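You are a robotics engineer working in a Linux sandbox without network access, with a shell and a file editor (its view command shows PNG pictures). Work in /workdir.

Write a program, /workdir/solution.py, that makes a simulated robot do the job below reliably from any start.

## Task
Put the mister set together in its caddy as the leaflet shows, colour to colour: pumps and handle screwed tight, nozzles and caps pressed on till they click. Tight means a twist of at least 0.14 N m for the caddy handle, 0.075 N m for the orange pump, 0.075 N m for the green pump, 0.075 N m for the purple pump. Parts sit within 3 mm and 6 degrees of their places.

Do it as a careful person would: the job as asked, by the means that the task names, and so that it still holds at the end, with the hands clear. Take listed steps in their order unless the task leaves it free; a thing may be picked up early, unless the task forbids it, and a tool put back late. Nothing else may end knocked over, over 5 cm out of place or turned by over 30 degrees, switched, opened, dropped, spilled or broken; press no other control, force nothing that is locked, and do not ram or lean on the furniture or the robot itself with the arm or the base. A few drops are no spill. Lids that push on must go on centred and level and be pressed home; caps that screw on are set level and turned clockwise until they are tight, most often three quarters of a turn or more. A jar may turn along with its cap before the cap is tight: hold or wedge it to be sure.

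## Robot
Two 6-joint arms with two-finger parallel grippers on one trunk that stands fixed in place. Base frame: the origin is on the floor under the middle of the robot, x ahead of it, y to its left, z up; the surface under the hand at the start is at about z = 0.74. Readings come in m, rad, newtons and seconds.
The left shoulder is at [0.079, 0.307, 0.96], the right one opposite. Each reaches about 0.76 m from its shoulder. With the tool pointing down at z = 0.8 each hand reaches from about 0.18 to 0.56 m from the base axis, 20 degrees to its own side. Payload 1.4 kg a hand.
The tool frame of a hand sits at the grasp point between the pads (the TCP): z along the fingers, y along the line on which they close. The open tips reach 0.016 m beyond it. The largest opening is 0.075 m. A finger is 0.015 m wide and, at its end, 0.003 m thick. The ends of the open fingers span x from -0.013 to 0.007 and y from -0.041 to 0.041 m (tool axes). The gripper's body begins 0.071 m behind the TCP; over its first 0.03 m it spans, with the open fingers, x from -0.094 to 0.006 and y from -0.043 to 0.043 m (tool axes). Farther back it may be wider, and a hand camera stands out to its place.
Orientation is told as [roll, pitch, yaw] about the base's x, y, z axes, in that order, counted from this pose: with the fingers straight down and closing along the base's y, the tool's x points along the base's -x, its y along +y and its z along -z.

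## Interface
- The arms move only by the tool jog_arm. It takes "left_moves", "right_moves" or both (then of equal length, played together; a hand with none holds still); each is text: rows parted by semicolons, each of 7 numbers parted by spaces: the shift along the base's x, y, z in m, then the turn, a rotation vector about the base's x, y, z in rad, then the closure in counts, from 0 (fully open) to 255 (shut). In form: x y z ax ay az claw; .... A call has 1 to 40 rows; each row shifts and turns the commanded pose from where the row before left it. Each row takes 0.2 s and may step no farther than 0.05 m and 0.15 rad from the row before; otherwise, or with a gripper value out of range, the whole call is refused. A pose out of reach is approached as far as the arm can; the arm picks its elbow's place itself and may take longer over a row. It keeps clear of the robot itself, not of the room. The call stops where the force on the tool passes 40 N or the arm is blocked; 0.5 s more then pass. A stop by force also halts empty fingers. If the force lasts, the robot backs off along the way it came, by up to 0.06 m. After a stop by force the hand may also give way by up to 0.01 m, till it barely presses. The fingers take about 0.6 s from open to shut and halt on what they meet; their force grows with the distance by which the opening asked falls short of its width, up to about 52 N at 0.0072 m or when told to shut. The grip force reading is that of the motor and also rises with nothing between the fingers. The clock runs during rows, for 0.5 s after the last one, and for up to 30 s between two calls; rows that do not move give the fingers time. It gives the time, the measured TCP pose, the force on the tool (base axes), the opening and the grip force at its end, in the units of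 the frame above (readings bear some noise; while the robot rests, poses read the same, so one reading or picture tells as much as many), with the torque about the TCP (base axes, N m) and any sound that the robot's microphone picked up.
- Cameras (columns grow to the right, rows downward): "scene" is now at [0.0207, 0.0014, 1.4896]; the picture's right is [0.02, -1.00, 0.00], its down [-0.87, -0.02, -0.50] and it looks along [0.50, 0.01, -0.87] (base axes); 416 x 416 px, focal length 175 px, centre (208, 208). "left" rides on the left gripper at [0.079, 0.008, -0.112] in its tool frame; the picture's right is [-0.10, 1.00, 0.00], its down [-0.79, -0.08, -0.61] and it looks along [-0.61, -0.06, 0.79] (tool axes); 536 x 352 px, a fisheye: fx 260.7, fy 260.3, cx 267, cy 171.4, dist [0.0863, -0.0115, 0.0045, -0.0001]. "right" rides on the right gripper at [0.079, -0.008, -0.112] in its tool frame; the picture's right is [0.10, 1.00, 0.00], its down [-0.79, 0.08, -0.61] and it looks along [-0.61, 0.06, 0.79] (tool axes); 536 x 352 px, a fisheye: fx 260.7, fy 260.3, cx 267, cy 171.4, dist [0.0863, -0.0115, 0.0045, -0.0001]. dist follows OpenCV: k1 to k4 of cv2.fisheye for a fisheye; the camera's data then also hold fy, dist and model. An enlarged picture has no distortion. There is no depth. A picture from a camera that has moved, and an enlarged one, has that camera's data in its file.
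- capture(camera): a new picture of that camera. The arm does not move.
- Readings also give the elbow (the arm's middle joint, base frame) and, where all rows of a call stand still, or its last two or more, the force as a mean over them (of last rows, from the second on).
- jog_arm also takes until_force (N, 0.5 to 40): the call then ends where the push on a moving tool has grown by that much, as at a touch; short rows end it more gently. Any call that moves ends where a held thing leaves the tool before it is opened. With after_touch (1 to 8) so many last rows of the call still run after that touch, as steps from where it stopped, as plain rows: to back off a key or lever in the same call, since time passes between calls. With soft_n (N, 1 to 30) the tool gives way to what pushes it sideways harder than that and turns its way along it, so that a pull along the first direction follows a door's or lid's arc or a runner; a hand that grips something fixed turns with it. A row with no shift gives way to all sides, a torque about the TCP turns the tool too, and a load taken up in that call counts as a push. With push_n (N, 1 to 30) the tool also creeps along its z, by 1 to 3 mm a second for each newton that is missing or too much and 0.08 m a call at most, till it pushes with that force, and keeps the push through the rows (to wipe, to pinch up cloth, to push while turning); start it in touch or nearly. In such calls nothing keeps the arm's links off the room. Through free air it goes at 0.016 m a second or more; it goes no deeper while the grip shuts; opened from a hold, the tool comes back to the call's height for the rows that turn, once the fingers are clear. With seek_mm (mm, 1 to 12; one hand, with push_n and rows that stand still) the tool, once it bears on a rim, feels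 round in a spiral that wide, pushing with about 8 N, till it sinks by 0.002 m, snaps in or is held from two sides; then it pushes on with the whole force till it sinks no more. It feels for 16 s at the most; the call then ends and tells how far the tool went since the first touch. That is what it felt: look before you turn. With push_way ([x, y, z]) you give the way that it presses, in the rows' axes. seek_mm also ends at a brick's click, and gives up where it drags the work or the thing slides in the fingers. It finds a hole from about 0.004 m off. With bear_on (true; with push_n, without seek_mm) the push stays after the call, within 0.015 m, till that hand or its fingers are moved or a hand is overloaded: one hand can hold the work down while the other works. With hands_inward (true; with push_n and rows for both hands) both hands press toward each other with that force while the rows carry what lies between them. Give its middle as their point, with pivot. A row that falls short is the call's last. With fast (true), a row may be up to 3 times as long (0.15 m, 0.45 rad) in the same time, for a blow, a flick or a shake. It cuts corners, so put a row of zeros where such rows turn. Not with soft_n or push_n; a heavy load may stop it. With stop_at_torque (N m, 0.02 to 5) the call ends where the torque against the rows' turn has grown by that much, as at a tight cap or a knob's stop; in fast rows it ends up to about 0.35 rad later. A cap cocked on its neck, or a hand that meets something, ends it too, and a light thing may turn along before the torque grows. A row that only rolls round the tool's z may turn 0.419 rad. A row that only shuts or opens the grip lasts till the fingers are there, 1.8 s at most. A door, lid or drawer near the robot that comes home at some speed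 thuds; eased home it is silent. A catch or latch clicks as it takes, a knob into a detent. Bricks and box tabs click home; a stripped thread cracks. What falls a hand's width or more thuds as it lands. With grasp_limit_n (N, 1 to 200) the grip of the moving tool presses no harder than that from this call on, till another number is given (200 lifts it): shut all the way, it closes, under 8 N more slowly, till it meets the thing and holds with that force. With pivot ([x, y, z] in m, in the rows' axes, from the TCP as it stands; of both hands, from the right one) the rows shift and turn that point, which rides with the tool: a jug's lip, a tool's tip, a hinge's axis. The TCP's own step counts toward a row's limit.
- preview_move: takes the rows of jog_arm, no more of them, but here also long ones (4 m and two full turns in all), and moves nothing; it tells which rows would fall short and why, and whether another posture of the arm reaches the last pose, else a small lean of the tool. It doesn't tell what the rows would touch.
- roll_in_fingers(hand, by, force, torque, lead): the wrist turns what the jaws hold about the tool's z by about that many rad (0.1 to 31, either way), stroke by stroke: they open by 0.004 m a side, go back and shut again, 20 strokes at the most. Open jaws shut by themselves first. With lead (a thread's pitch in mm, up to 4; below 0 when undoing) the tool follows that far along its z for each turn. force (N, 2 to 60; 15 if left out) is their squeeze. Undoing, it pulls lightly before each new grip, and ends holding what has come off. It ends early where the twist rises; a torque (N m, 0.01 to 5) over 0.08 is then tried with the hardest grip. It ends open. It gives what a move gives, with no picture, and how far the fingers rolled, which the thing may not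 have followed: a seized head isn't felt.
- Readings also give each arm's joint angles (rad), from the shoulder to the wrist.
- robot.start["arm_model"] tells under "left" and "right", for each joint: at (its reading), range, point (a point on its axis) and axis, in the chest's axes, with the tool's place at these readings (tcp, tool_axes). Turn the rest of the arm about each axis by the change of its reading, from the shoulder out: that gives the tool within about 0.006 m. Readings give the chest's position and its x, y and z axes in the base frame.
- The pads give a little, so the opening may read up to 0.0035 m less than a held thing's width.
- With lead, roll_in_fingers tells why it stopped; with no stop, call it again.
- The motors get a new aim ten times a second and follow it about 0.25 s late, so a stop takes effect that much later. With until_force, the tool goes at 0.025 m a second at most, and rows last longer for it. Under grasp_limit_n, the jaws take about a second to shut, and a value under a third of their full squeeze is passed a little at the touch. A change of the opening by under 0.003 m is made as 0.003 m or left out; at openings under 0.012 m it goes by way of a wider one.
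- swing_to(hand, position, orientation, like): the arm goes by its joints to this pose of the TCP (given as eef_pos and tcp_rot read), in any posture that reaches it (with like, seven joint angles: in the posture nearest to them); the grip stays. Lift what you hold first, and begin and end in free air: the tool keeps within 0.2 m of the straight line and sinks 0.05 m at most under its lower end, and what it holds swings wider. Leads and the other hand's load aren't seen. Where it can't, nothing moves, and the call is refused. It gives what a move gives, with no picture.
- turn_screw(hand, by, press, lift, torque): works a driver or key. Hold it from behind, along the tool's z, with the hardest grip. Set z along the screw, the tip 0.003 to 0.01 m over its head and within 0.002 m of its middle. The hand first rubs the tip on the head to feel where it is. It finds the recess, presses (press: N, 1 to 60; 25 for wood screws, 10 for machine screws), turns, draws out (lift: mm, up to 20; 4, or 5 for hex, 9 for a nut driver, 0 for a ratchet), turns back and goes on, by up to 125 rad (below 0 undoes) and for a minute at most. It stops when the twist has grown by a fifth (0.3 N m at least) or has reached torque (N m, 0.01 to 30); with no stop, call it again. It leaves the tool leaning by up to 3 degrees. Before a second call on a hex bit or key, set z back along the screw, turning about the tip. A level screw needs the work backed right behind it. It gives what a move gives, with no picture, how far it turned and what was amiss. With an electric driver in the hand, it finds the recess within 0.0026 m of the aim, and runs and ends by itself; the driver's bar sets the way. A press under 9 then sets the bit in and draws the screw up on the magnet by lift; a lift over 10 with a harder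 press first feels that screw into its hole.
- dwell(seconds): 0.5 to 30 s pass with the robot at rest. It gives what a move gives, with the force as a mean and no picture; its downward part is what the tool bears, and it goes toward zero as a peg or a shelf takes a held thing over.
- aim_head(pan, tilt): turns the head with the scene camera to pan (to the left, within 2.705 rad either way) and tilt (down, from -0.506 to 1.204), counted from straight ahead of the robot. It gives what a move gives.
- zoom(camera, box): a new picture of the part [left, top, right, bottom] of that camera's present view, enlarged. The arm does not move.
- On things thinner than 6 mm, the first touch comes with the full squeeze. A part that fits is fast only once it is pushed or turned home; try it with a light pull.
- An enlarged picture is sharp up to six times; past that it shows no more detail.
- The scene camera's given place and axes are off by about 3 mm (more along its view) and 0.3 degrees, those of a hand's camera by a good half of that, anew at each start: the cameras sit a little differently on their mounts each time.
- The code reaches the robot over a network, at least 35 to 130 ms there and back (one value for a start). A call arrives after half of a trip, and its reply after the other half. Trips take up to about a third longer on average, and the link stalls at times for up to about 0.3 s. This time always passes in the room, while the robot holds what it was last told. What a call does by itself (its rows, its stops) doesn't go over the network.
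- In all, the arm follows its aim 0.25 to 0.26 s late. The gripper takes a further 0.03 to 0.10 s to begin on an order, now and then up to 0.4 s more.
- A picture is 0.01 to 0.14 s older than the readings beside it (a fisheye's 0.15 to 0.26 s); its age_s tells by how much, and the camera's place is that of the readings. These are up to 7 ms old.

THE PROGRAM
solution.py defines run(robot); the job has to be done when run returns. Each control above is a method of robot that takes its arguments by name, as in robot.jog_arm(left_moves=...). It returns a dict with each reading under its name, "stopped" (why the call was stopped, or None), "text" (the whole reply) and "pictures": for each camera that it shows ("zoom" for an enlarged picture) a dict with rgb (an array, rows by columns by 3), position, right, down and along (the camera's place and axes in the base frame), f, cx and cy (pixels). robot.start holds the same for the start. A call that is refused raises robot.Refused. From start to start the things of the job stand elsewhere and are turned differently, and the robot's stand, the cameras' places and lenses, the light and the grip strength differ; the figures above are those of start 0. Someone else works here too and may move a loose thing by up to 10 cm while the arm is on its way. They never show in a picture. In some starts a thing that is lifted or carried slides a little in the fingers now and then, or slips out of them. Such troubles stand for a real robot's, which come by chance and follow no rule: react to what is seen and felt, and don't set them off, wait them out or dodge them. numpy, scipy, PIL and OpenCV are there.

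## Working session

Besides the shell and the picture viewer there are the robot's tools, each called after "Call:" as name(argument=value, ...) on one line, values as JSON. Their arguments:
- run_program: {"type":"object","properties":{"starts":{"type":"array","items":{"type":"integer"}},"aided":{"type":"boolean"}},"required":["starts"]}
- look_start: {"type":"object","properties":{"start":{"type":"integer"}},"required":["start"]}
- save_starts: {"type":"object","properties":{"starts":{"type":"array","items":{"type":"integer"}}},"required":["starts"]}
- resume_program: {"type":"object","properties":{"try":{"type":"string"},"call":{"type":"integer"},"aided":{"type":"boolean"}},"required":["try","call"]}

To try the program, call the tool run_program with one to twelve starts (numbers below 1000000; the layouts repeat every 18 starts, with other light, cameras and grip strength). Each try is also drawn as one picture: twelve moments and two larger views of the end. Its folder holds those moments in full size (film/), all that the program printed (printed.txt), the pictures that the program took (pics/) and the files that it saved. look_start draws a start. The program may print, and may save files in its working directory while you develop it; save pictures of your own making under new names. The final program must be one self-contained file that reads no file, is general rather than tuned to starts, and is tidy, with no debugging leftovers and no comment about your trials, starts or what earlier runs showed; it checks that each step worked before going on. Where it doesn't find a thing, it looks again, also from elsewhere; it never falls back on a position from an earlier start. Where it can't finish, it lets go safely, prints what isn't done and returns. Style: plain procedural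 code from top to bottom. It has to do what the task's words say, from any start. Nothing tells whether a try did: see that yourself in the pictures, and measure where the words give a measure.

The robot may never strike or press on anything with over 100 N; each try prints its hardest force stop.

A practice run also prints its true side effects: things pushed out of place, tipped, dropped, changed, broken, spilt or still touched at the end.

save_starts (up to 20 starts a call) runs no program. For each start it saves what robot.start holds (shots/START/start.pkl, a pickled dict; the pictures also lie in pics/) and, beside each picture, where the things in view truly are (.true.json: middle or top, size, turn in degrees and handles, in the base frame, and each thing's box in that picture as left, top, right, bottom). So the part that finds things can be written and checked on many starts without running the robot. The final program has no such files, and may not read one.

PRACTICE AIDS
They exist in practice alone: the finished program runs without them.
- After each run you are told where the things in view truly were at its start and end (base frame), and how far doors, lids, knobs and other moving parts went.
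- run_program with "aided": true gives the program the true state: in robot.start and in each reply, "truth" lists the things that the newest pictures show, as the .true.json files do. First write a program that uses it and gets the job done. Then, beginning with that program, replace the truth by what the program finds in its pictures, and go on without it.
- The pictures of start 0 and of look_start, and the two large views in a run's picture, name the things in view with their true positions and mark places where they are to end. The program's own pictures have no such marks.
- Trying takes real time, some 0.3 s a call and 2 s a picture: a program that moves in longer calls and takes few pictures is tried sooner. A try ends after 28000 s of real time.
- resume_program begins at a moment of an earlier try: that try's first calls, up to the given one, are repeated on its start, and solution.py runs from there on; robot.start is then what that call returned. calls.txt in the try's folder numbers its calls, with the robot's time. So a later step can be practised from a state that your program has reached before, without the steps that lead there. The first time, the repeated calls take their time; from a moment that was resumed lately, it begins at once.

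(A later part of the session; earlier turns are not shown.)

```bash
cd /workdir && cat src/p8_handling.py
```

```text
# ---------------------------------------------------------------- choosing grasps

# For each kind: the height at which the pads take it, its width there and the squeeze (N).
GRIPS = {'bottle': (47 * MM, 36 * MM, 30), 'funnel': (37 * MM, 36 * MM, 20), 'pump': (66 * MM, 27 * MM, 30),
         'nozzle': (11 * MM, 14.4 * MM, 30), 'cap': (19 * MM, 27 * MM, 30), 'handle': (133 * MM, 27.6 * MM, 50)}
# Other heights, widths and rolls of the hand for a part that is hard to get at, to be put down in a better place.
SPARE_GRIPS = {'pump': [(10 * MM, 3 * MM, 0), (24 * MM, 3 * MM, 0)], 'handle': [(65 * MM, 8 * MM, 0)], 'bottle': [(20 * MM, 36 * MM, 0)],
               'funnel': [(33 * MM, 36 * MM, 0), (5 * MM, 8 * MM, 0)],
               **{kind: [(None, GRIPS[kind][1], roll) for roll in (-0.27, 0.27)] for kind in ('nozzle', 'cap')}}
# Ways to grasp: how much wider than the part the jaws open, how far out it sits in them, and what that way costs.
GRASPS = ((20 * MM, 10 * MM, 0), (10 * MM, 10 * MM, 2), (10 * MM, 13 * MM, 4))
PADS = np.array([-4, 0, 10]) * MM
STAND_OFF = 50 * MM
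# By how much (rad) a part may have swung in the fingers: if it was taken standing and has met nothing since, and else.
FIRM_SWING, LOOSE_SWING = 0.006, 0.025
SWINGS = (0, -0.07, 0.07, -0.14, 0.14, -0.25, 0.25, -0.45, 0.45, -0.8, 0.8, -1.2, 1.2)
TIPPING_COST, REGRASP_COST, AWKWARD, HOPELESS = 6, 10, 30, 300


def hold_for(kind, lean, out=PADS[2], height=None, roll=0.0):
    """A part's pose in the tool's frame, with its axis crossing the pads and the fingers leaning against it."""
    if height is None:
        upside_down = abs(lean) > 1.7 and kind in ('cap', 'nozzle')
        height = SHAPES[kind]['height'] - GRIPS[kind][0] if upside_down else GRIPS[kind][0]
    return shift([PADS[0], 0, out]) @ turn(UP * roll) @ inverse(tool_pose(UP * height, 0, lean))


def holds_for(kind, step, out=PADS[2], height=None, span=None, roll=0.0):
    """The holds, by their leans in steps of degrees, in which the hand meets a part with its pads alone."""
    balls = hand_balls((span or GRIPS[kind][1]) + 5 * MM + abs(roll) * 10 * MM)
    holds = {lean: hold_for(kind, np.radians(lean), out, height, roll) for lean in np.arange(-180, 180, step)}
    return {lean: hold for lean, hold in holds.items() if (distance_to(new_thing(kind, hold), balls[:, :3]) > balls[:, 3]).all()}


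def squared(hold):
    """The same hold on a round part, with the part's y axis turned as near to the tool's as it goes."""
    return hold @ turn(UP * np.arctan2(-hold[1, 0], hold[1, 1]))


def spins_of(pose, count):
    """Equal poses of a round part, evenly turned about its axis. If it lies, the first has its y axis level."""
    first = heading(pose[2, :2]) if is_lying(pose) else 0.0
    return np.array([pose @ turn(UP * (first + 2 * np.pi * k / count)) for k in range(count)])


def in_field(hand, points):
    """Which points in the tool's frame lie in the field of the hand's camera."""
    seen = apply(inverse(arms[hand]['mount']), points)
    return np.abs(np.arctan2(seen[..., 1], seen[..., 2])) < 0.6


def sight_angle(hand, hold):
    """How far from end on, in degrees, the hand's camera sees a held part."""
    angle = np.degrees(angle_between(arms[hand]['mount'][:3, 3] - hold[:3, 3], hold[:3, 2]))
    return min(angle, 180 - angle)


def shows_in(hand, kind, hold, width):
    """Whether the hand's camera sees enough of a part in a hold to measure it."""
    if SHAPES[kind]['height'] > 50 * MM and sight_angle(hand, hold) < 15:
        return False
    points = apply(hold, np.vstack([ring(UP * z, SHAPES[kind]['radius'], 1)[0] for z in np.linspace(*SHAPES[kind]['coloured'], 3)]))
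    return np.mean(in_field(hand, points) & ~behind_fingers(arms[hand]['mount'][:3, 3], points, width)) > 0.3


def strain_of(hand, tools, width, skip, rise=None, watched=(0, 0, 30 * MM)):
    """How awkward it is to come to each of these tool poses; infinite where it cannot be done.

    The tool comes along its fingers, or straight down from a rise. On the way its camera should see the watched point.
    """
    cost, balls = np.full(len(tools), np.inf), hand_balls(width)
    index = np.flatnonzero((tools[:, 2, 2] < -0.3) & (link_angles(arms[hand], tools)[1] > -0.1))
    index = index[(tools[index, 2, :3] @ balls[:, :3].T - balls[:, 3]).min(1) + tools[index, 2, 3] > world['table'] + 0.5 * MM]
    if len(index):
        ways = np.array([tools[index]] * 3)
        ways[..., :3, 3] += np.array([0, 0.4, 1])[:, None, None] * (-STAND_OFF * tools[index, :3, 2] if rise is None else UP * rise)
        q, room = motor_angles(hand, ways)
        usable = room.min(0) > 0.03
        index, q, room, (near, far) = index[usable], q[:, usable], room.min(0)[usable], ways[1:, usable]
    if len(index):
        gap = clearance(hand, q.reshape(-1, 6), balls, skip, -10 * MM, 12 * MM).reshape(3, -1).min(0)
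        sight = np.linspace(watched, arms[hand]['mount'][:3, 3], 16)[1:]
        sight = sight @ near[:, :3, :3].transpose(0, 2, 1) + near[:, None, :3, 3]
        blind = np.any([distance_to(thing, sight).min(1) < 2 * MM for thing in others_than(*skip)], axis=0)
        blind = blind + 3 * (not in_field(hand, watched))
        barred = sum(length(length((far - pose) * [0.06, 0.06, 0.06, 1])) < 0.03 for pose in arms[hand]['barred'])
        cost[index] = np.where(gap > 0.5 * MM, 3 * blind + 8 * barred + ((12 * MM - gap) / (4 * MM)) ** 2
                               + (np.maximum(0.2 - room, 0) / 0.08) ** 2 + (np.maximum(1.25 - q[..., 2].min(0), 0) / 0.2) ** 2
                               + (1 + tools[index, 2, 2]) / 0.17 + 8 * np.abs(tools[index, 2, 1]) + 0.3 * q[0, :, 5] ** 2, np.inf)
    return cost


def around(name):
    """The names of a part and of what it is fitted on, which do not count as being in the hand's way."""
    return [name] + [other for other in stack_under(name) if PARTS[other][0] != 'bottle' or PARTS[name][0] == 'pump']


def grasps_of(name, thorough):
    """The ways to take a part, the easiest first."""
    thing = things[name]
    kind = thing['kind']
    spins = spins_of(thing['pose'], 72 if thorough else 30)
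    grips = [(None, GRIPS[kind][1], 0)] + SPARE_GRIPS.get(kind, []) * (thorough and thing['state'] == 'loose')
    found = {}
    for (height, span, roll), (extra, out, price) in itertools.product(grips, GRASPS):
        holds = holds_for(kind, 2.5 if thorough else 10, out, height, span, roll)
        tools = spins @ inverse(np.array(list(holds.values())))[:, None]
        for hand in HANDS:
            costs = price + strain_of(hand, tools.reshape(-1, 4, 4), span + extra, around(name)).reshape(len(holds), -1)
            for lean, row, cost in zip(holds, tools, costs):
                key = (hand, height, roll, lean // 5)
                least = cost.min() + (6 * (not shows_in(hand, kind, holds[lean], span)) if np.isfinite(cost.min()) else 0)
                if least < found.get(key, {'cost': np.inf})['cost']:
                    found[key] = dict(cost=least, hand=hand, hold=holds[lean], tool=row[np.argmin(cost)], span=span, opening=span + extra)
    return sorted(found.values(), key=lambda grasp: grasp['cost'])


def best_spin(hand, name, hold, count=30):
    """The easiest way to bring a part down on its seat in this hold: the cost, and the part's pose."""
    kind = things[name]['kind']
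    askew = abs(apply(inverse(hold), PADS)[2] - GRIPS[kind][0]) > 20 * MM or abs(hold[1, 2]) > 0.12
    if things[name].get('aside') or askew or sight_angle(hand, hold) < 17:
        return np.inf, None
    poses = spins_of(place_of(name), count)
    cost = 1.5 * strain_of(hand, poses @ inverse(hold), GRIPS[kind][1] + 8 * MM, around(name), FITS[kind]['rise'],
                           apply(hold, lip_of(name)))
    return cost.min() + (max(35 - sight_angle(hand, hold), 0) / 5) ** 2, poses[np.argmin(cost)]


def bare_spots(name):
    """Points on the table that are well apart, and far from everything but one part."""
    spots = table_grid(0.02)
    spots = spots[(outside(field(), spots) < -0.01) & (outside(world['top'], spots) < -0.055)]
    room = np.min([distance_to(other, spots + UP * 0.01) - 0.03 * (other['kind'] == 'caddy') for other in others_than(name)], axis=0)
    chosen = []
    for spot in spots[np.argsort(-room)][:np.sum(room > 0.03)]:
        if len(chosen) < 30 and all(length(spot - other) > 0.055 for other in chosen):
            chosen.append(spot)
    return chosen


def free_among(name, poses):
    """Those of some poses of a part in which it is clear of everything else."""
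    balls = load_balls(things[name]['kind'], np.eye(4))[:, :3]
    points = np.array([apply(pose, balls) for pose in poses]).reshape(-1, len(balls), 3)
    free = np.min([distance_to(other, points).min(1) for other in others_than(name)], axis=0) > 0.012
    return [pose for pose, clear in zip(poses, free) if clear]


def resting_places(name):
    """Poses in which a part can be put down on bare table, as groups of equal spins."""
    kind = things[name]['kind']
    tilts = SHAPES[kind]['tilts'][:1 + (name in world['fallen'])]
    poses = [at_rest(kind, spot, yaw, tilt) for spot in bare_spots(name) for tilt in tilts
             for yaw in (np.arange(0, 6.28, 0.42) if np.sin(tilt) > 0.5 else [0])]
    return [spins_of(pose, 2 if is_lying(pose) else 20) for pose in free_among(name, poses)]


def toppling_places(hand, name):
    """Poses in which a held part is as low over bare table as the hand can bring it, though it will not stay so."""
    balls, poses = balls_now(hand), []
    for spot, yaw, lean in itertools.product(bare_spots(name), (-0.8, 0, 0.8), (-0.3, 0, 0.3, 0.6)):
        tool = tool_pose(spot, azimuth_from(hand, spot) + yaw, lean)
        lowest = (apply(tool, balls[:, :3])[:, 2] - balls[:, 3]).min()
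        poses.append(shift(UP * (world['table'] + 2 * MM - lowest)) @ tool @ arms[hand]['hold'])
    return [pose[None] for pose in free_among(name, poses)]


def may_be_tipped(name):
    """Whether a part may need turning over, and is squat enough to be let go on its edge to that end."""
    return name in world['fallen'] and SHAPES[things[name]['kind']]['height'] < 50 * MM


def on_edge(name, poses):
    """Poses on the table from which a part tips over into one of some resting poses."""
    z, r = SHAPES[things[name]['kind']]['profile'].T
    poses = np.concatenate([poses @ about(things[name]['middle'], turn([0, angle, 0])) for angle in (-0.5, 0.5)])
    upright = poses[:, 2, 2:3]
    poses[:, 2, 3] = world['table'] + (r * np.sqrt(1 - upright ** 2) - z * upright).max(1)
    return poses


def resting_strain(hand, name, places, hold):
    """For each resting place, the strain of its easiest spin in this hold, and that spin."""
    width = GRIPS[things[name]['kind']][1] + GRASPS[0][0]
    cost = strain_of(hand, np.concatenate(places) @ inverse(hold), width, [name], STAND_OFF)
    groups = np.split(cost, np.cumsum([len(place) for place in places])[:-1])
    return np.array([group.min() for group in groups]), [place[np.argmin(group)] for place, group in zip(places, groups)]


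def stops_for(name):
    """The places where a part may be let go on its way, and the cost of getting it from each to its seat."""
    places = resting_places(name)
    if not places:
        return None
    holds = list(itertools.product(HANDS, holds_for(things[name]['kind'], 10, GRASPS[2 * may_be_tipped(name)][1]).values()))
    edges = [on_edge(name, place) for place in places if may_be_tipped(name)]
    strain = np.array([resting_strain(hand, name, places + edges, hold)[0] for hand, hold in holds])
    holding = direct = np.array([0.0 if things[name].get('aside') else best_spin(hand, name, hold)[0] for hand, hold in holds])
    for _ in range(3):
        resting = (strain[:, :len(places)] + holding[:, None]).min(0) + REGRASP_COST
        resting = np.r_[resting, resting[:len(edges)] + TIPPING_COST]
        holding = np.minimum(direct, (strain + resting).min(1))
    return places + edges, np.minimum(resting, HOPELESS)


def way_on(hand, name, hold, stops):
    """The easiest way on for a part in a hold: the cost, the part's next pose, and whether that is on its seat."""
    way = (*best_spin(hand, name, hold, 60), True)
    if stops:
        strain, poses = resting_strain(hand, name, stops[0], hold)
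        k = np.argmin(strain + stops[1])
        way = min(way, (strain[k] + stops[1][k], poses[k], False), key=lambda option: option[0])
    return way


def headroom(name, pose):
    """The least gap that a part keeps from other things as it rises from a pose."""
    points = load_balls(things[name]['kind'], pose)[:, :3] + np.arange(0.01, 0.08, 0.01)[:, None, None] * UP
    return min(distance_to(other, points).min() for other in others_than(*around(name)))


def way_out(hand, tool, width, name, hold, height):
    """The clearest way to raise a part by a height, or by as much as the arm can, if need be from under something.

    Gives the gap that the way keeps, and its motor angles.
    """
    balls = np.vstack([hand_balls(width), load_balls(things[name]['kind'], hold)])
    asides = [about(tool[:3, 3], turn(UP * yaw)) for yaw in (-0.4, 0.4, -0.8, 0.8)]
    asides += [shift(level(yaw) * out) for out in (0.025, 0.05, 0.075) for yaw in np.arange(0, 6.28, 0.524)]
    ways = [[shift(unit(UP - back * tool[:3, 2]) * height * share)] for share in (1, 0.6) for back in (0, 0.6, 3)]
    ways += [[shift(UP * 8 * MM), aside, shift(UP * height * share)] for aside in asides for share in (1, 0.3)]
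    best = (-np.inf, None)
    for moves in ways:
        bonus = (1 - len(moves)) * 0.5 * MM
        if best[0] < 3 * MM + bonus:
            corners = list(itertools.accumulate(moves, lambda pose, move: move @ pose, initial=tool))
            path, room = (np.concatenate(column) for column in zip(*(line(hand, a, b) for a, b in zip(corners, corners[1:]))))
            gap = min(clearance(hand, path, balls, around(name), -10 * MM)[1:].min(), 3 * MM,
                      headroom(name, corners[-1] @ hold) - 5 * MM)
            best = max(best, (gap + min(room.min(), 0) + bonus, path), key=lambda way: way[0])
    return best


def can_come_out(name, option):
    return (headroom(name, things[name]['pose']) > 0
            or way_out(option['hand'], option['tool'], option['span'], name, option['hold'], 40 * MM)[0] > -1 * MM)


def plan_pick(name):
    """The grasp with which a part gets to its seat most easily, if need be by way of resting places."""
    least, best, stops = HOPELESS, None, None
    for thorough in (False, True):
        grasps = grasps_of(name, thorough) if least > AWKWARD else []
        for detour in (False, True):
            for option in grasps:
                if option['cost'] + detour * (REGRASP_COST + 5) < least:
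                    stops = stops or detour and stops_for(name)
                    cost = option['cost'] + way_on(option['hand'], name, option['hold'], detour and stops)[0]
                    if cost < least and can_come_out(name, option):
                        least, best = cost, option
    if best is None:
        raise Cramped('neither hand can get the %s to its place' % name, place_of(name)[:3, 3] if grasps else middle_of(things[name]))
    say(' plan', name, best['hand'], 'lean %.0f' % np.degrees(np.arctan2(best['hold'][0, 2], -best['hold'][2, 2])), 'span %.0f roll %.2f' % (best['span'] * 1000, best['hold'][1, 2]),
        'open %.0f' % (best['opening'] * 1000), 'grasp %.1f total %.1f' % (best['cost'], least))
    return best


def plan_put(hand, name):
    """The pose to which to take a held part, and whether that is on its seat or at a resting place."""
    way = way_on(hand, name, arms[hand]['hold'], None)
    if way[0] > REGRASP_COST + 5:
        way = way_on(hand, name, arms[hand]['hold'], stops_for(name))
    places = [] if np.isfinite(way[0]) else toppling_places(hand, name)
    if places:
        way = way_on(hand, name, arms[hand]['hold'], (places, np.zeros(len(places))))
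        world['fallen'].add(name)
    if not np.isfinite(way[0]):
        raise Trouble('the %s cannot be set down as it is held' % name)
    say(' put: cost %.1f' % way[0], 'seat' if way[2] else way[1][:3, 3] * 1000, way[1][:3, 2])
    return way[1:]


# ---------------------------------------------------------------- picking and putting down

def look_at(hand, name, reach):
    return look(hand, middle_of(things[name]), things[name]['extent'] + reach)


def holder():
    return next((hand for hand in HANDS if arms[hand]['load']), None)


def still_held(hand):
    return not arms[hand]['lost'] and shut_on(hand, arms[hand]['span'])


def refit_load(hand, view):
    """Fit the held part's pose in the fingers to a picture, searching wider if it has slid or swung.

    Tells whether the picture bears that pose out.
    """
    arm = arms[hand]
    if not still_held(hand):
        raise Trouble('the %s has slipped out' % arm['load'])
    thing, tool, others = things[arm['load']], tool_now(hand), others_than(*around(arm['load']))
    if out_of_sight(view, thing, others) or not shows_in(hand, thing['kind'], arm['hold'], arm['width']):
        return True
    pieces, roll = [(thing['kind'], np.eye(4))], 0.015 + 0.7 * abs(arm['hold'][1, 2]) * (abs(arm['hold'][1, 2]) > 0.08)
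    frame = shift(apply(tool, PADS)) @ swing(level(heading(tool[:, 1])), tool[:3, 1]) @ turn(UP * (heading(tool[:, 1]) - np.pi / 2))
    pose, share, _ = fit(view, pieces, thing['pose'], frame, [0.7 * MM, 1 * MM, 1.5 * MM, roll, arm['swing'], roll], 3 * MM, others)
    needed = share + 0.13
    for angle, slide in itertools.product(SWINGS if share < 0.8 else (), (0, -10 * MM)):
        start = frame @ shift(UP * slide) @ turn([0, angle, 0]) @ inverse(frame) @ thing['pose']
        wide, wide_share, _ = fit(view, pieces, start, frame, [1.5 * MM, 1 * MM, 6 * MM, roll, 0.15, roll], 8 * MM, others)
        score = wide_share - 0.25 * angle_between(wide[:3, 2], thing['pose'][:3, 2])
        if score > needed and wide_share > 0.6 and colour_share(view, arm['load'], wide) > 0.4:
            pose, share, needed, arm['swing'] = wide, wide_share, score, LOOSE_SWING
    if share > 0.45:
        arm['hold'] = squared(inverse(tool) @ pose)
        thing['pose'] = tool @ arm['hold']
    return share > 0.45


def check_load(hand, view):
    if not refit_load(hand, view):
        raise Trouble('the %s is not in the hand as it should be' % arms[hand]['load'])


def hover_at(name):
    """Bring a hand in front of a part and look at the part again. Gives the grasp, or nothing if it will no longer do."""
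    if is_lying(things[name]['pose']) and not things[name].get('seen closely'):
        look_closely(name)
    thing = things[name]
    if (thing['kind'] in MOUTHS and name in world['fallen'] and thing['state'] == 'loose'
            and thing.get('way up', np.zeros(3)) @ thing['pose'][:3, 2] < 0.9):
        find_mouth(name)
    plan = plan_pick(name)
    hand, before = plan['hand'], thing['pose']
    take_turn(hand)
    open_to(hand, FULL_OPENING if plan['opening'] > 45 * MM else plan['opening'] + 15 * MM)
    travel(hand, motor_angles(hand, plan['tool'] @ shift(-UP * STAND_OFF))[0])
    open_to(hand, plan['opening'])
    if thing['state'] == 'started':
        inspect(hand, name, [height_over_place(name)])
    elif not refit_resting(look_at(hand, name, 25 * MM), name) and not thing.get('seen closely'):
        return look_closely(name)
    tool = moved_to(before, thing['pose']) @ inverse(before) @ plan['tool']
    near = length(six_of(inverse(plan['tool']) @ tool) * [1, 1, 1, 0.05, 0.05, 0.05]) < 15 * MM
    if near and np.isfinite(strain_of(hand, tool[None], plan['opening'] - 3 * MM, around(name))[0]):
        return dict(plan, tool=tool)
    return None


def grasp(name):
    """Take hold of a part. Gives the hand that holds it."""
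    plan = hover_at(name) or hover_at(name) or hover_at(name)
    if not plan:
        raise Trouble('the %s keeps moving' % name)
    hand, thing = plan['hand'], things[name]
    trim = np.zeros(3)
    for back, pace in ((25 * MM, 0.5), (0, 0.3), (0, 0.3)):
        goal = plan['tool'] @ shift(-UP * back)
        glide(hand, shift(trim) @ goal, pace)
        miss = (tool_now(hand) - goal)[:3, 3]
        say('   reach miss', miss * 1000)
        if length(miss) > 4.5 * MM:
            trim = np.clip(trim - 0.8 * miss, -10 * MM, 10 * MM)
        elif not back:
            break
    squeeze(hand, GRIPS[thing['kind']][2], plan['span'])
    hold = inverse(tool_now(hand)) @ thing['pose']
    off_centre = apply(hold, apply(inverse(plan['hold']), PADS) * UP)[1]
    standing = thing['state'] == 'loose' and thing['kind'] != 'funnel' and not is_lying(thing['pose'])
    arms[hand].update(load=name, hold=squared(shift([0, -off_centre, 0]) @ hold), span=plan['span'], lost=False, snapped=False,
                      swing=FIRM_SWING if standing else LOOSE_SWING, touch=tool_now(hand) if thing['state'] == 'started' else None)
    thing['state'] = 'held'
    if not still_held(hand):
        raise Trouble('the fingers have missed the %s' % name)
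    return hand


def pick(name):
    hand = grasp(name)
    lift(hand, 40 * MM)
    check_load(hand, look_at(hand, name, 5 * MM))
    return hand


def lift(hand, height):
    arm = arms[hand]
    follow(hand, way_out(hand, tool_now(hand), arm['width'], arm['load'], arm['hold'], height)[1], 0.4)
    rest(hand)


def let_go(hand, state):
    """Ease off whatever the hand presses with, and open it."""
    arm = arms[hand]
    follow(hand, [arm['q']], learn=False)
    things[arm['load']]['state'], arm['load'], arm['touch'] = state, None, None
    open_to(hand, arm['width'] + 10 * MM)


def back_off(hand):
    """Draw the open fingers back from a part, by the way that is clearest."""
    tool = tool_now(hand)
    paths = [line(hand, tool, shift(unit(up * UP - tool[:3, 2]) * 45 * MM) @ tool) for up in (1, 0, 10)]
    balls = balls_now(hand)
    gaps = [min(clearance(hand, path, balls, (), -10 * MM).min(), 2 * MM) + min(room.min(), 0) for path, room in paths]
    follow(hand, paths[np.argmax(gaps)][0], 0.5)
    rest(hand)


def settled(kind, pose):
    """The resting pose that is nearest to the pose in which a part is let go over the table."""
    tilt = min(SHAPES[kind]['tilts'], key=lambda tilt: abs(tilt - angle_between(pose[:3, 2], UP)))
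    return at_rest(kind, np.r_[coloured_axis(kind, pose)[0, :2], world['table']], heading(pose[:, 2]), tilt)


def put_down(hand, name, pose):
    """Set a held part down on the table; from a little higher if it does not show how it sits in the fingers."""
    arm = arms[hand]
    travel(hand, motor_angles(hand, shift(UP * STAND_OFF) @ pose @ inverse(arm['hold']))[0], pace=0.7)
    rest(hand)
    unseen = not refit_load(hand, look_at(hand, name, 5 * MM))
    tool = shift(UP * 12 * MM * unseen) @ moved_to(things[name]['pose'], pose) @ inverse(arm['hold'])
    lead = lead_down(hand, tool)
    plunge(hand, shift(UP * 10 * MM) @ tool, STAND_OFF - 10 * MM, lead)
    miss = tool_now(hand)[2, 3] - tool[2, 3] - 10 * MM
    plunge(hand, shift(-UP * (miss + 2 * MM)) @ tool, 21 * MM, lead)
    things[name].update({'out of sight': False, 'seen closely': True, 'aside': False})
    let_go(hand, 'loose')
    things[name]['pose'] = settled(things[name]['kind'], things[name]['pose'])
    back_off(hand)
    refit_resting(look_at(hand, name, 25 * MM), name)


def move_aside(name):
    """Put a part down where it is easy to get at and in nothing's way."""
    things[name].update(aside=True, moved=True)
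    hand = holder() or pick(name)
    put_down(hand, name, plan_put(hand, name)[0])
```

```bash
cd /workdir && sed -n 1,300p src/p9_assembly.py
```

```text
# ---------------------------------------------------------------- setting a part on its seat

# For each kind: the height of its place over its seat's foot; how far above that place it begins its way down, passes
# over its seat, meets the seat's mouth and comes to rest by itself; and the step by which it feels for the mouth.
FITS = {kind: dict(zip(('place', 'rise', 'clear', 'mouth', 'rest', 'step'), np.array(heights) * MM)) for kind, heights in {
    'funnel': (9, 50, 17, 16.8, 0, 1.2), 'bottle': (9, 50, 17.6, 17.5, 0, 1.2), 'pump': (17.5, 95, 65.2, 10.2, 6, 3.0),
    'nozzle': (79.2, 40, 7.7, 7.55, 7.5, 0.9), 'cap': (71, 52, 22, 8.3, 8, 1.0), 'handle': (28.4, 42, 12.6, 12.3, 4, 1.6)}.items()}
# Steps ahead of the camera, the way in which a picture tells least, and across.
SEARCH = ((0, 0), (-1, 0), (1, 0), (0, 0), (-2, 0), (2, 0), (-0.5, -0.6), (0.5, 0.6), (-0.5, 0.6), (0.5, -0.6), (-3, 0), (3, 0))
PUSH_GRIPS = {'nozzle': 45, 'cap': 35}


def seat_of(name):
    kind, colour = PARTS[name]
    return {'pump': '%s bottle' % colour, 'nozzle': '%s pump' % colour, 'cap': '%s pump' % colour}.get(kind, 'caddy')


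def place_of(name):
    kind, colour = PARTS[name]
    across = {'bottle': SOCKETS.get(colour), 'funnel': FUNNEL_HOLE}.get(kind, (0, 0))
    return things[seat_of(name)]['pose'] @ shift([*across, FITS[kind]['place']])


def stack_under(name):
    """The parts that are set in the socket where this one belongs, from the bottle up."""
    below = itertools.takewhile(lambda other: other != name, PARTS)
    return [other for other in below if PARTS[other][1] == PARTS[name][1] and other in things and things[other]['state'] == 'set']


def moved_to(pose, place):
    """A round part's pose, brought to a place with as little turning as it needs."""
    pose = swing(pose[:3, 2], place[:3, 2]) @ pose
    return shift(place[:3, 3] - pose[:3, 3]) @ pose


def refit_caddy(view, reach):
    """Fit the caddy to a picture, starting from where it would stand level on the table. Tells how well it shows."""
    before = things['caddy']['pose']
    before = standing_at([*before[:2, 3], heading(before[:, 0])], world['table'])
    pose, share, _ = fit(view, [('caddy', np.eye(4))], before, before @ shift(UP * CADDY_TOP),
                         [reach, reach, 1 * MM, 0.002, 0.002, 5 * reach], reach, others_than('caddy'))
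    if share > 0.6:
        set_caddy(pose)
    return share


def glance_at_caddy(hand):
    refit_caddy(look(hand, apply(things['caddy']['pose'], UP * CADDY_TOP), 0.11), 6 * MM)


def refit_seat(view, name, reach):
    """Fit what a part goes on to a picture: the caddy, or the stack in its socket. Tells how well it shows."""
    if seat_of(name) == 'caddy':
        return refit_caddy(view, reach)
    stack = stack_under(name)
    pieces = [(things[part]['kind'], inverse(things[stack[0]]['pose']) @ things[part]['pose']) for part in stack]
    socket = place_of(stack[0])
    pose, share, _ = fit(view, pieces, socket, socket, [1.5 * MM, 1.5 * MM, 1 * MM, 0.008, 0.008, 0], reach, others_than(*stack))
    if share > 0.5:
        for part, (_, inner) in zip(stack, pieces):
            things[part]['pose'] = pose @ inner
    return share


def look_at_seat(hand, name):
    """A picture of a part together with its seat."""
    ends = np.array([middle_of(things[name]), place_of(name)[:3, 3] - UP * 15 * MM])
    return look(hand, ends.mean(0), length(ends[1] - ends[0]) / 2 + (70 if seat_of(name) == 'caddy' else 30) * MM)


def check_both(hand, name, reach):
    """Measure the held part and its seat in one picture."""
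    view = look_at_seat(hand, name)
    check_load(hand, view)
    if refit_seat(view, name, reach) < 0.5 and in_picture(view, project(view, place_of(name)[:3, 3]), 40):
        raise Trouble('the seat of the %s is not where it was' % name)


def lip_of(name):
    """The point of a part, in its own frame, that meets the seat's mouth."""
    return UP * (56 * MM if things[name]['kind'] == 'pump' else 0)


def enter(hand, name, spin):
    """Bring a held part down on its seat. Plunges that end in the air show by how much the aim must be trimmed."""
    arm, kind, lip = arms[hand], things[name]['kind'], lip_of(name)
    heights = FITS[kind]
    lead = lead_down(hand, shift(UP * heights['mouth']) @ spin @ inverse(arm['hold']))
    trim = np.zeros(3)

    def go_to(height, drop):
        goal = shift(offset) @ moved_to(spin, place_of(name)) @ shift(UP * height)
        plunge(hand, shift(trim) @ goal @ inverse(arm['hold']), max(drop, height_over_place(name) - height), lead)
        miss = apply(things[name]['pose'], lip) - apply(goal, lip)
        say('   plunge to %.1f' % (height * 1000), 'miss', miss * 1000, 'trim', trim * 1000)
        if max(length(miss), length(trim)) > 14 * MM:
            raise Trouble('the %s is held up on its way down' % name)
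        return miss

    ahead, correction = level(heading(spin[:3, 3] - camera_now(hand)[:3, 3])), np.zeros(3)
    for attempt, (out, across) in enumerate(SEARCH[:1] * (kind in PUSH_GRIPS) + SEARCH):
        wanted = (out * ahead + across * np.cross(UP, ahead)) * heights['step']
        offset = wanted + correction
        say('  attempt', name, attempt, 'correction %.1f %.1f' % (correction @ ahead * 1000, np.cross(ahead, correction)[2] * 1000))
        if attempt == 0:
            trim = trim - go_to(heights['clear'] + 13 * MM, 18 * MM)
        trim = trim - go_to(heights['clear'] + 6 * MM, 18 * MM) * (0.8 if attempt == 0 else 0.3)
        check_both(hand, name, 4 * MM)
        if kind == 'pump' and any(go_to(heights['clear'] - depth, 18 * MM)[2] > 4 * MM for depth in (8 * MM, 24 * MM)):
            continue
        for count in range(5):
            miss = go_to(heights['mouth'] + 4.5 * MM, 18 * MM)
            trim = trim - 0.5 * miss
            if length(miss[:2]) < (0.45 + 0.1 * count) * MM and abs(miss[2]) < 2 * MM:
                break
        if kind in PUSH_GRIPS:
            miss = go_to(heights['mouth'] - 1.5 * MM, 24 * MM)
            squeeze(hand, PUSH_GRIPS[kind])
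            sink(hand, 0, arm['hold'][:3, 3], 2)
            arm['touch'] = tool_now(hand)
            aside = press_on(hand, name)
            if aside is None:
                return
            correction = np.clip(correction - 0.7 * (aside - wanted - miss * [1, 1, 0]), -6 * MM, 6 * MM)
        else:
            go_to(heights['mouth'] - (3 if kind == 'pump' else 6.5) * MM, 27 * MM)
            arm['swing'] = LOOSE_SWING
            if kind == 'handle':
                check_both(hand, name, 4 * MM)
            if kind == 'pump' or over_seat(name, 6 * MM) < heights['mouth'] - 3.5 * MM:
                sink(hand, max(height_over_place(name) - heights['rest'], 0), apply(arm['hold'], lip), 3)
                return
        arm['swing'] = LOOSE_SWING
    raise Trouble('the %s does not go in' % name)


def height_over_place(name):
    return apply(inverse(place_of(name)), things[name]['pose'][:3, 3])[2]


def inspect(hand, name, heights):
    """Look at a part that has been left on its seat at one of some heights. Gives its height over its place."""
    thing = things[name]
    thing['pose'] = place_of(name) @ shift(UP * heights[0])
    view = look_at_seat(hand, name)
    refit_seat(view, name, 4 * MM)
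    starts = [place_of(name) @ shift(UP * height) for height in heights]
    others = others_than(name, *stack_under(name)[1:])
    pose, share, _ = max((fit(view, [(thing['kind'], np.eye(4))], start, start, [0.5 * MM, 0.5 * MM, 2 * MM, 0.02, 0.02, 0],
                              3 * MM, others) for start in starts), key=lambda result: result[1])
    off = apply(inverse(place_of(name)), pose[:3, 3])
    say('  inspect', name, 'off', off * 1000, 'tilt %.1f' % np.degrees(angle_between(pose[:3, 2], UP)), 'share %.2f' % share)
    if share < 0.5:
        forget(name)
        raise Trouble('the %s is not on its seat' % name)
    thing['pose'] = pose
    return off[2]


def seen_on_seat(hand, name):
    """Where a held part is from its place, by a picture alone, which holds also while a load bends the arm.

    The picture gives a sight line. Gives its point nearest to the seat's axis, where the part is if it is centred,
    and how far the part is aside if it rests on its seat's mouth.
    """
    view = look_at_seat(hand, name)
    check_load(hand, view)
    seat, place = stack_under(name), place_of(name)
    pieces = [(things[part]['kind'], inverse(place) @ things[part]['pose']) for part in seat]
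    pose, share, _ = fit(view, pieces, place, place, [5 * MM] * 3 + [0.03] * 3, 11 * MM, others_than(*seat), 0)
    if share < 0.5:
        raise Trouble('the seat of the %s does not show' % name)
    eye, foot = apply(place @ inverse(pose), [view['eye'], things[name]['pose'][:3, 3]]) - place[:3, 3]
    ray = unit(foot - eye)
    over = foot - ray * (foot[:2] @ ray[:2]) / (ray[:2] @ ray[:2])
    beyond = np.clip((FITS[things[name]['kind']]['mouth'] - over[2]) * ray[2] / (ray[2] ** 2 + 0.03), -4 * MM, 4 * MM)
    say('   seen height %.1f beyond %.1f across %.1f dep %.0f' % (over[2] * 1000, beyond * 1000, np.cross(unit(ray * [1, 1, 0]), over)[2] * 1000, -np.degrees(np.arcsin(ray[2]))))
    return over, (over + beyond * ray) * [1, 1, 0]


def press_home(hand, name, touch):
    """Press a held part down harder and harder till it snaps. Tells whether it has been pressed in full.

    Given the height at which the part touched, stop early unless it gives way from there along the seat's axis.
    """
    arm = arms[hand]
    aim, load, caught = arm['aim'], bearing(hand, arm['q'], arm['hold'][:3, 3], 1.0), True
    for force in range(3, 28, 3):
        try:
            send(hand, np.linspace(arm['aim'], aim + force * load, 4)[1:])
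        except Stopped:
            break
        say('   press', force, world['reading'][hand + '_ft_force'], 'height %.1f' % (height_over_place(name) * 1000))
        if force == 9 and touch is not None and not arm['snapped']:
            over = seen_on_seat(hand, name)[0]
            caught = over[2] < touch - 0.7 * MM and length(over[:2]) < (0.7 if things[name]['kind'] == 'nozzle' else 2) * MM
        if arm['snapped'] or not caught:
            break
    send(hand, np.linspace(arm['aim'], aim, force // 4 + 2)[1:])
    things[name]['presses'] = things[name].get('presses', 0) + caught
    return caught or arm['snapped']


def comes_free(hand, name):
    """Lift a held part a little and tell whether its seat stays behind; if that comes along, put both back."""
    arm = arms[hand]
    height = min(seen_on_seat(hand, name)[0][2], FITS[things[name]['kind']]['mouth'] + 2 * MM)
    glide(hand, shift(UP * 12 * MM) @ arm['touch'], 0.3, learn=False)
    if seen_on_seat(hand, name)[0][2] > height + 3 * MM:
        arm['touch'] = None
        return True
    glide(hand, arm['touch'], 0.3, learn=False)
    return False


def press_on(hand, name):
    """Press home a held part that touches its seat. If it is not centred, lift it off and give how far it was aside.

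    A nozzle that is pressed hard off centre jams on the stem, so it has to be seen to give way first, or to hold on.
    """
    kind = things[name]['kind']
    for tugs in range(3):
        over, aside = seen_on_seat(hand, name)
        sure = tugs == 2 or kind == 'cap' and over[2] < FITS[kind]['mouth'] - 3 * MM
        if (tugs or kind == 'cap' or length(aside) < 2.5 * MM) and press_home(hand, name, None if sure else over[2]):
            return None
        if comes_free(hand, name):
            break
    return aside


def count_as_set(name):
    things[name].update(state='set', pose=place_of(name))


def leave_on_seat(hand, name):
    """Let go of a part on its seat, and see how it sits."""
    thing = things[name]
    kind, heights = thing['kind'], FITS[thing['kind']]
    highest = {'pump': 14 * MM, 'handle': 7.5 * MM}.get(kind, 4.5 * MM)
    if kind in PUSH_GRIPS and not arms[hand]['snapped']:
        highest = 1.8 * MM if thing.get('presses', 0) > 1 else -np.inf
    let_go(hand, 'started')
    back_off(hand)
    height = inspect(hand, name, [heights['rest'] * (kind in THREADS), heights['mouth']])
    thing.update({'out of sight': True, 'seen closely': True})
    if height > highest or angle_between(thing['pose'][:3, 2], UP) > 0.09:
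        thing['state'] = 'started' if kind in (*PUSH_GRIPS, 'pump') else 'loose'
        raise Trouble('the %s has not gone home' % name)
    if kind not in THREADS:
        count_as_set(name)


def set_on_seat(hand, name, spin):
    """Bring a held part to its seat and leave it there, pushed home unless it is to be screwed."""
    hover = shift(UP * FITS[things[name]['kind']]['rise']) @ spin @ inverse(arms[hand]['hold'])
    travel(hand, motor_angles(hand, hover)[0], pace=0.7)
    rest(hand)
    if seat_of(name) != 'caddy':
        glance_at_caddy(hand)
    check_both(hand, name, 8 * MM)
    enter(hand, name, spin)
    leave_on_seat(hand, name)


def press_again(name):
    """Take hold of a part that has not gone home and press it home, or else lift it off."""
    hand = grasp(name)
    squeeze(hand, PUSH_GRIPS[things[name]['kind']])
    if press_on(hand, name) is None:
        leave_on_seat(hand, name)
    else:
        lift(hand, 30 * MM)


# ---------------------------------------------------------------- screwing

# For each kind: the thread's pitch.
THREADS = {'pump': 3 * MM, 'handle': 1 * MM}
STROKE_STEP = np.radians(6)


def plan_strokes(name):
    """The hand, and its poses about the foot of a part, for the longest easy stroke clockwise."""
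    kind, foot = things[name]['kind'], shift(place_of(name)[:3, 3] + UP * FITS[things[name]['kind']]['rest'] / 2)
    best = (-np.inf, None, None)
    for hand, lean in itertools.product(HANDS, np.radians(np.arange(-20, 61, 10))):
        yaws = azimuth_from(hand, foot[:3, 3]) + np.arange(np.pi, -np.pi, -STROKE_STEP)
        tools = np.array([turn(UP * yaw) for yaw in yaws]) @ inverse(hold_for(kind, lean))
        cost = strain_of(hand, foot @ tools, GRIPS[kind][1] + 12 * MM, around(name), 12 * MM)
        q = motor_angles(hand, foot @ tools)[0]
        cost[1:][np.abs(np.diff(q, axis=0)).max(1) > 0.4] = np.inf
        for count in range(4, 19):
            windows = np.lib.stride_tricks.sliding_window_view(cost, count + 1)
            scores = 5 * np.log(count) - (windows.max(1) + windows.mean(1)) / 2
            if scores.max() > best[0]:
                best = (scores.max(), hand, tools[np.argmax(scores):][:count + 1])
                note = (np.degrees(lean), count * 6, windows[np.argmax(scores)].max())
    if best[1] is None:
        raise Cramped('neither hand has room to turn the %s' % name, foot[:3, 3])
```

```bash
cd /workdir && sed -n 300,560p src/p9_assembly.py
```

```text
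        raise Cramped('neither hand has room to turn the %s' % name, foot[:3, 3])
    say(' strokes', name, best[1], 'lean %.0f sweep %d cost %.1f' % note)
    return best[1:]


def twist_of(reading, hand, axis):
    """The clockwise twist (N m) that the hand gives about the upright line through a point."""
    lever = np.array(reading[hand + '_eef_pos']) - axis
    return (np.array(reading[hand + '_moment']) + np.cross(lever, reading[hand + '_ft_force']))[2]


def stroke_once(hand, name, tools, grip, push, **stop):
    """Grip a part, turn it while bearing down, let go and turn back. Gives the angle turned and the twist at its end."""
    arm, kind = arms[hand], things[name]['kind']
    tools = shift(things[name]['pose'][:3, 3]) @ tools
    axis = things[name]['pose'][:3, 3] + UP * GRIPS[kind][0]
    point = apply(inverse(tools[0]), axis)
    path = motor_angles(hand, tools)[0]
    follow(hand, [path[0]], 0.3, learn=False)
    if not squeeze(hand, grip, GRIPS[kind][1]):
        raise Trouble('the fingers have missed the %s' % name)
    pressed = np.array([q + bearing(hand, q, point, push) for q in path])
    pressed += np.clip(np.gradient(pressed, axis=0) / 0.003, -1, 1) * arm['band'] - arm['bias']
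    send(hand, np.linspace(arm['aim'], pressed[0], push // 5 + 2)[1:])
    before = tool_now(hand)
    try:
        reading = send(hand, pressed[1:], **stop)
    except Stopped as stopped:
        reading = stopped.args[1]
        if not stop or 'orque' not in str(reading['stopped']):
            raise
    turned = -rotation_vector(tool_now(hand) @ inverse(before))[2]
    twist = twist_of(reading, hand, axis)
    say('   stroke grip %d push %d: turned %.0f twist %.3f' % (grip, push, np.degrees(turned), twist), reading['stopped'],
        'at', (apply(tool_now(hand), point) - axis) * 1000, 'F', reading[hand + '_ft_force'])
    end = np.argmin(length(path - arm['q']))
    send(hand, np.linspace(arm['aim'], arm['q'] - arm['bias'], push // 5 + 2)[1:])
    open_to(hand, GRIPS[kind][1] + 12 * MM)
    follow(hand, path[end::-1], 0.8, learn=False)
    return turned, twist, bool(reading['stopped'])


def screw_pump(hand, name, tools):
    """Run a pump down on its bottle, then tighten it while bearing down so hard that the bottle holds in its socket."""
    height, turned, tightened, sunk = inspect(hand, name, [height_over_place(name)]), things[name].get('turned', 0.0), 0.0, 0.0
    while tightened < np.radians(240) or sunk > 0.7 * MM:
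        if turned > np.radians(2600):
            raise Trouble('the %s does not run down its thread' % name)
        down = height < 2.5 * MM
        push = 24 if down else min(6 + 6 * int(turned / np.radians(400)), 24)
        angle = 0.0
        while angle < np.radians(130):
            angle += max(stroke_once(hand, name, tools, 45 if push > 10 else 25, push)[0], STROKE_STEP)
        turned = things[name]['turned'] = turned + angle
        tightened += angle * (down and turned > np.radians(750))
        sunk = height - inspect(hand, name, [max(height - angle / (2 * np.pi) * THREADS['pump'], 0), height])
        height -= sunk
    if height > 2.8 * MM:
        raise Trouble('the %s is not down on its bottle' % name)


def screw_handle(hand, name, tools):
    """Turn the handle till two strokes in a row end early against a firm twist."""
    thing = things[name]
    turned, checked, firm, limit = thing.get('turned', 0.0), -np.inf, 0, 0.17
    while firm < 2:
        if turned > np.radians(3000) or limit > 0.45:
            raise Trouble('the handle does not come tight')
        height = max(FITS['handle']['rest'] - turned / (2 * np.pi) * THREADS['handle'], 0)
        if turned > checked + np.radians(240):
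            checked = turned
            inspect(hand, name, [height])
        thing['pose'] = place_of(name) @ shift(UP * height)
        angle, twist, stopped = stroke_once(hand, name, tools, 26 if turned < np.radians(1900) else 40, 8,
                                            stop_at_torque=limit + 0.05 * firm)
        turned = thing['turned'] = turned + max(angle, STROKE_STEP)
        firm = firm + 1 if stopped and turned > np.radians(1000) else 0
        limit += 0.04 * (stopped and not firm)
    if inspect(hand, name, [0.0]) > 2.5 * MM:
        raise Trouble('the handle is not down on the caddy')


def screw(name):
    hand, tools = plan_strokes(name)
    kind = things[name]['kind']
    start = shift(things[name]['pose'][:3, 3]) @ tools[0]
    take_turn(hand)
    open_to(hand, GRIPS[kind][1] + 16 * MM)
    travel(hand, motor_angles(hand, shift(unit(UP - start[:3, 2]) * 40 * MM) @ start)[0])
    rest(hand)
    glance_at_caddy(hand)
    inspect(hand, name, [height_over_place(name)])
    glide(hand, shift(things[name]['pose'][:3, 3]) @ tools[0], 0.3)
    (screw_pump if kind == 'pump' else screw_handle)(hand, name, tools)
    count_as_set(name)
    back_off(hand)
    glance_at_caddy(hand)


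# ---------------------------------------------------------------- the job

def is_set(name):
    return name in things and things[name]['state'] == 'set'


def cost_of_taking(name):
    return min([option['cost'] for option in grasps_of(name, False) or grasps_of(name, True)], default=HOPELESS)


def fenced_in(name):
    """Whether a part would be much harder to take than now, once its turn has come and the caddy has filled."""
    now, cost = dict(things), cost_of_taking(name)
    for other, (kind, colour) in PARTS.items():
        if other != name and STEPS.index(kind) <= STEPS.index(PARTS[name][0]):
            things[other] = dict(new_thing(kind, place_of(other), colour), state='set')
    later = cost_of_taking(name)
    things.clear()
    things.update(now)
    say('  fence', name, 'now %.0f later %.0f' % (cost, later))
    return later > max(AWKWARD, cost + REGRASP_COST)


def clear_the_way():
    """Move aside those parts near the caddy that it would fence in."""
    for name, (kind, _) in PARTS.items():
        if (kind in STEPS[2:] and name in things and things[name]['state'] == 'loose' and not things[name].get('moved')
                and distance_to(things['caddy'], middle_of(things[name])) < 0.12 and fenced_in(name)):
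            move_aside(name)


def make_room(name, point):
    """Move aside the loose part that is nearest to a point where a hand finds no room for another part."""
    near = [(float(distance_to(thing, point)), other) for other, thing in things.items()
            if other in PARTS and other != name and thing['state'] == 'loose' and not thing.get('moved')]
    if near and min(near)[0] < 0.2:
        move_aside(min(near)[1])


def put_in(name):
    """Take a part from wherever it is to its place, putting it down on the way where one grasp will not do."""
    if holder() and arms[holder()]['load'] != name:
        move_aside(arms[holder()]['load'])
    if name not in things:
        survey([name], 6)
    if name not in things:
        world['fallen'].add(name)
        raise Trouble('the %s is not to be seen' % name)
    if things[name]['state'] == 'loose':
        things[name]['aside'] = False
    if things[name]['state'] == 'started' and things[name]['kind'] in PUSH_GRIPS:
        press_again(name)
    for _ in range(4):
        if things[name]['state'] in ('loose', 'held'):
            hand = holder() or pick(name)
            pose, on_seat = plan_put(hand, name)
            (set_on_seat if on_seat else put_down)(hand, name, pose)
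    if things[name]['state'] == 'started':
        screw(name)
    if not is_set(name):
        raise Trouble('the %s does not get to its place' % name)


def over_seat(name, leeway):
    """How high a part is over its place, if it is within some leeway of the line up from there."""
    foot = apply(inverse(place_of(name)), things[name]['pose'][:3, 3]) if seat_of(name) in things else np.ones(3)
    return foot[2] if length(foot[:2]) < leeway and foot[2] > -20 * MM else np.inf


def free_hand(hand):
    """Bring a hand out of where it got into trouble. It keeps what it holds, unless that may be caught on its seat."""
    arm, name = arms[hand], arms[hand]['load']
    if name and not still_held(hand):
        let_go(hand, 'loose')
        forget(name)
    elif name and arm['touch'] is not None:
        glide(hand, arm['touch'], 0.3, learn=False)
        let_go(hand, 'started')
        things[name]['pose'] = place_of(name) @ shift(UP * FITS[things[name]['kind']]['mouth'] / 2)
    elif name:
        lift(hand, max(40 * MM, FITS[things[name]['kind']]['rise'] - over_seat(name, 30 * MM)))
        if not refit_load(hand, look_at(hand, name, 10 * MM)):
            things[name]['aside'] = True
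    if not arm['load'] and tool_now(hand)[2, 3] < world['table'] + 0.2:
        open_to(hand, min(arm['width'] + 8 * MM, FULL_OPENING))
        back_off(hand)


def recover():
    """After a trouble: shun the poses that led to it, get the hands clear and look at the table again."""
    for hand in HANDS:
        arms[hand]['barred'].append(arms[hand]['goal'])
        free_hand(hand)
    survey([], 0)


def attempt(step, *arguments):
    """Run a step. Gives the trouble that it ran into, if any."""
    try:
        step(*arguments)
    except (Trouble, world['robot'].Refused) as trouble:
        print('Trouble:', trouble.args[0])
        say('TROUBLE', trouble.args[0], _tb.format_exc().count(', in ') and [line.split(', in ')[-1] for line in _tb.format_exc().split('\n') if ', in ' in line])
        return trouble
    return None


def went_well(step, *arguments):
    """Run a step, and recover if it runs into trouble."""
    world['trouble'] = attempt(step, *arguments)
    for _ in range(3 if world['trouble'] else 0):
        if not attempt(recover):
            break
    return not world['trouble']


def assemble():
    """Put in the parts step by step, those for the far sockets first, turning to another when one gives trouble."""
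    tries, step = dict.fromkeys(PARTS, 0), STEPS[0]
    for _ in range(3):
        if went_well(clear_the_way):
            break
    while not all(map(is_set, PARTS)):
        kind = next(PARTS[name][0] for name in PARTS if not is_set(name))
        if kind != step:
            step = kind
            went_well(survey, [], 0)
        held = holder() and arms[holder()]['load']
        name = min((name for name in PARTS if PARTS[name][0] == kind and not is_set(name)),
                   key=lambda name: (name != held, tries[name], -length(place_of(name)[:2, 3])))
        if tries[name] == 7:
            return
        tries[name] += 1
        if not went_well(put_in, name) and isinstance(world['trouble'], Cramped) and tries[name] > 1:
            went_well(make_room, name, world['trouble'].args[1])


def run(robot):
    start_up(robot)
    if any(not attempt(get_ready) for _ in range(4)):
        assemble()
    for _ in range(2):
        if holder():
            went_well(move_aside, arms[holder()]['load'])
    for hand in HANDS:
        if arms[hand]['load']:
            attempt(let_go, hand, 'loose')
        attempt(park, hand)
    undone = [name for name in PARTS if not is_set(name)]
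    print('Not done: ' + ', '.join(undone) if undone else 'The mister set is together.')
```

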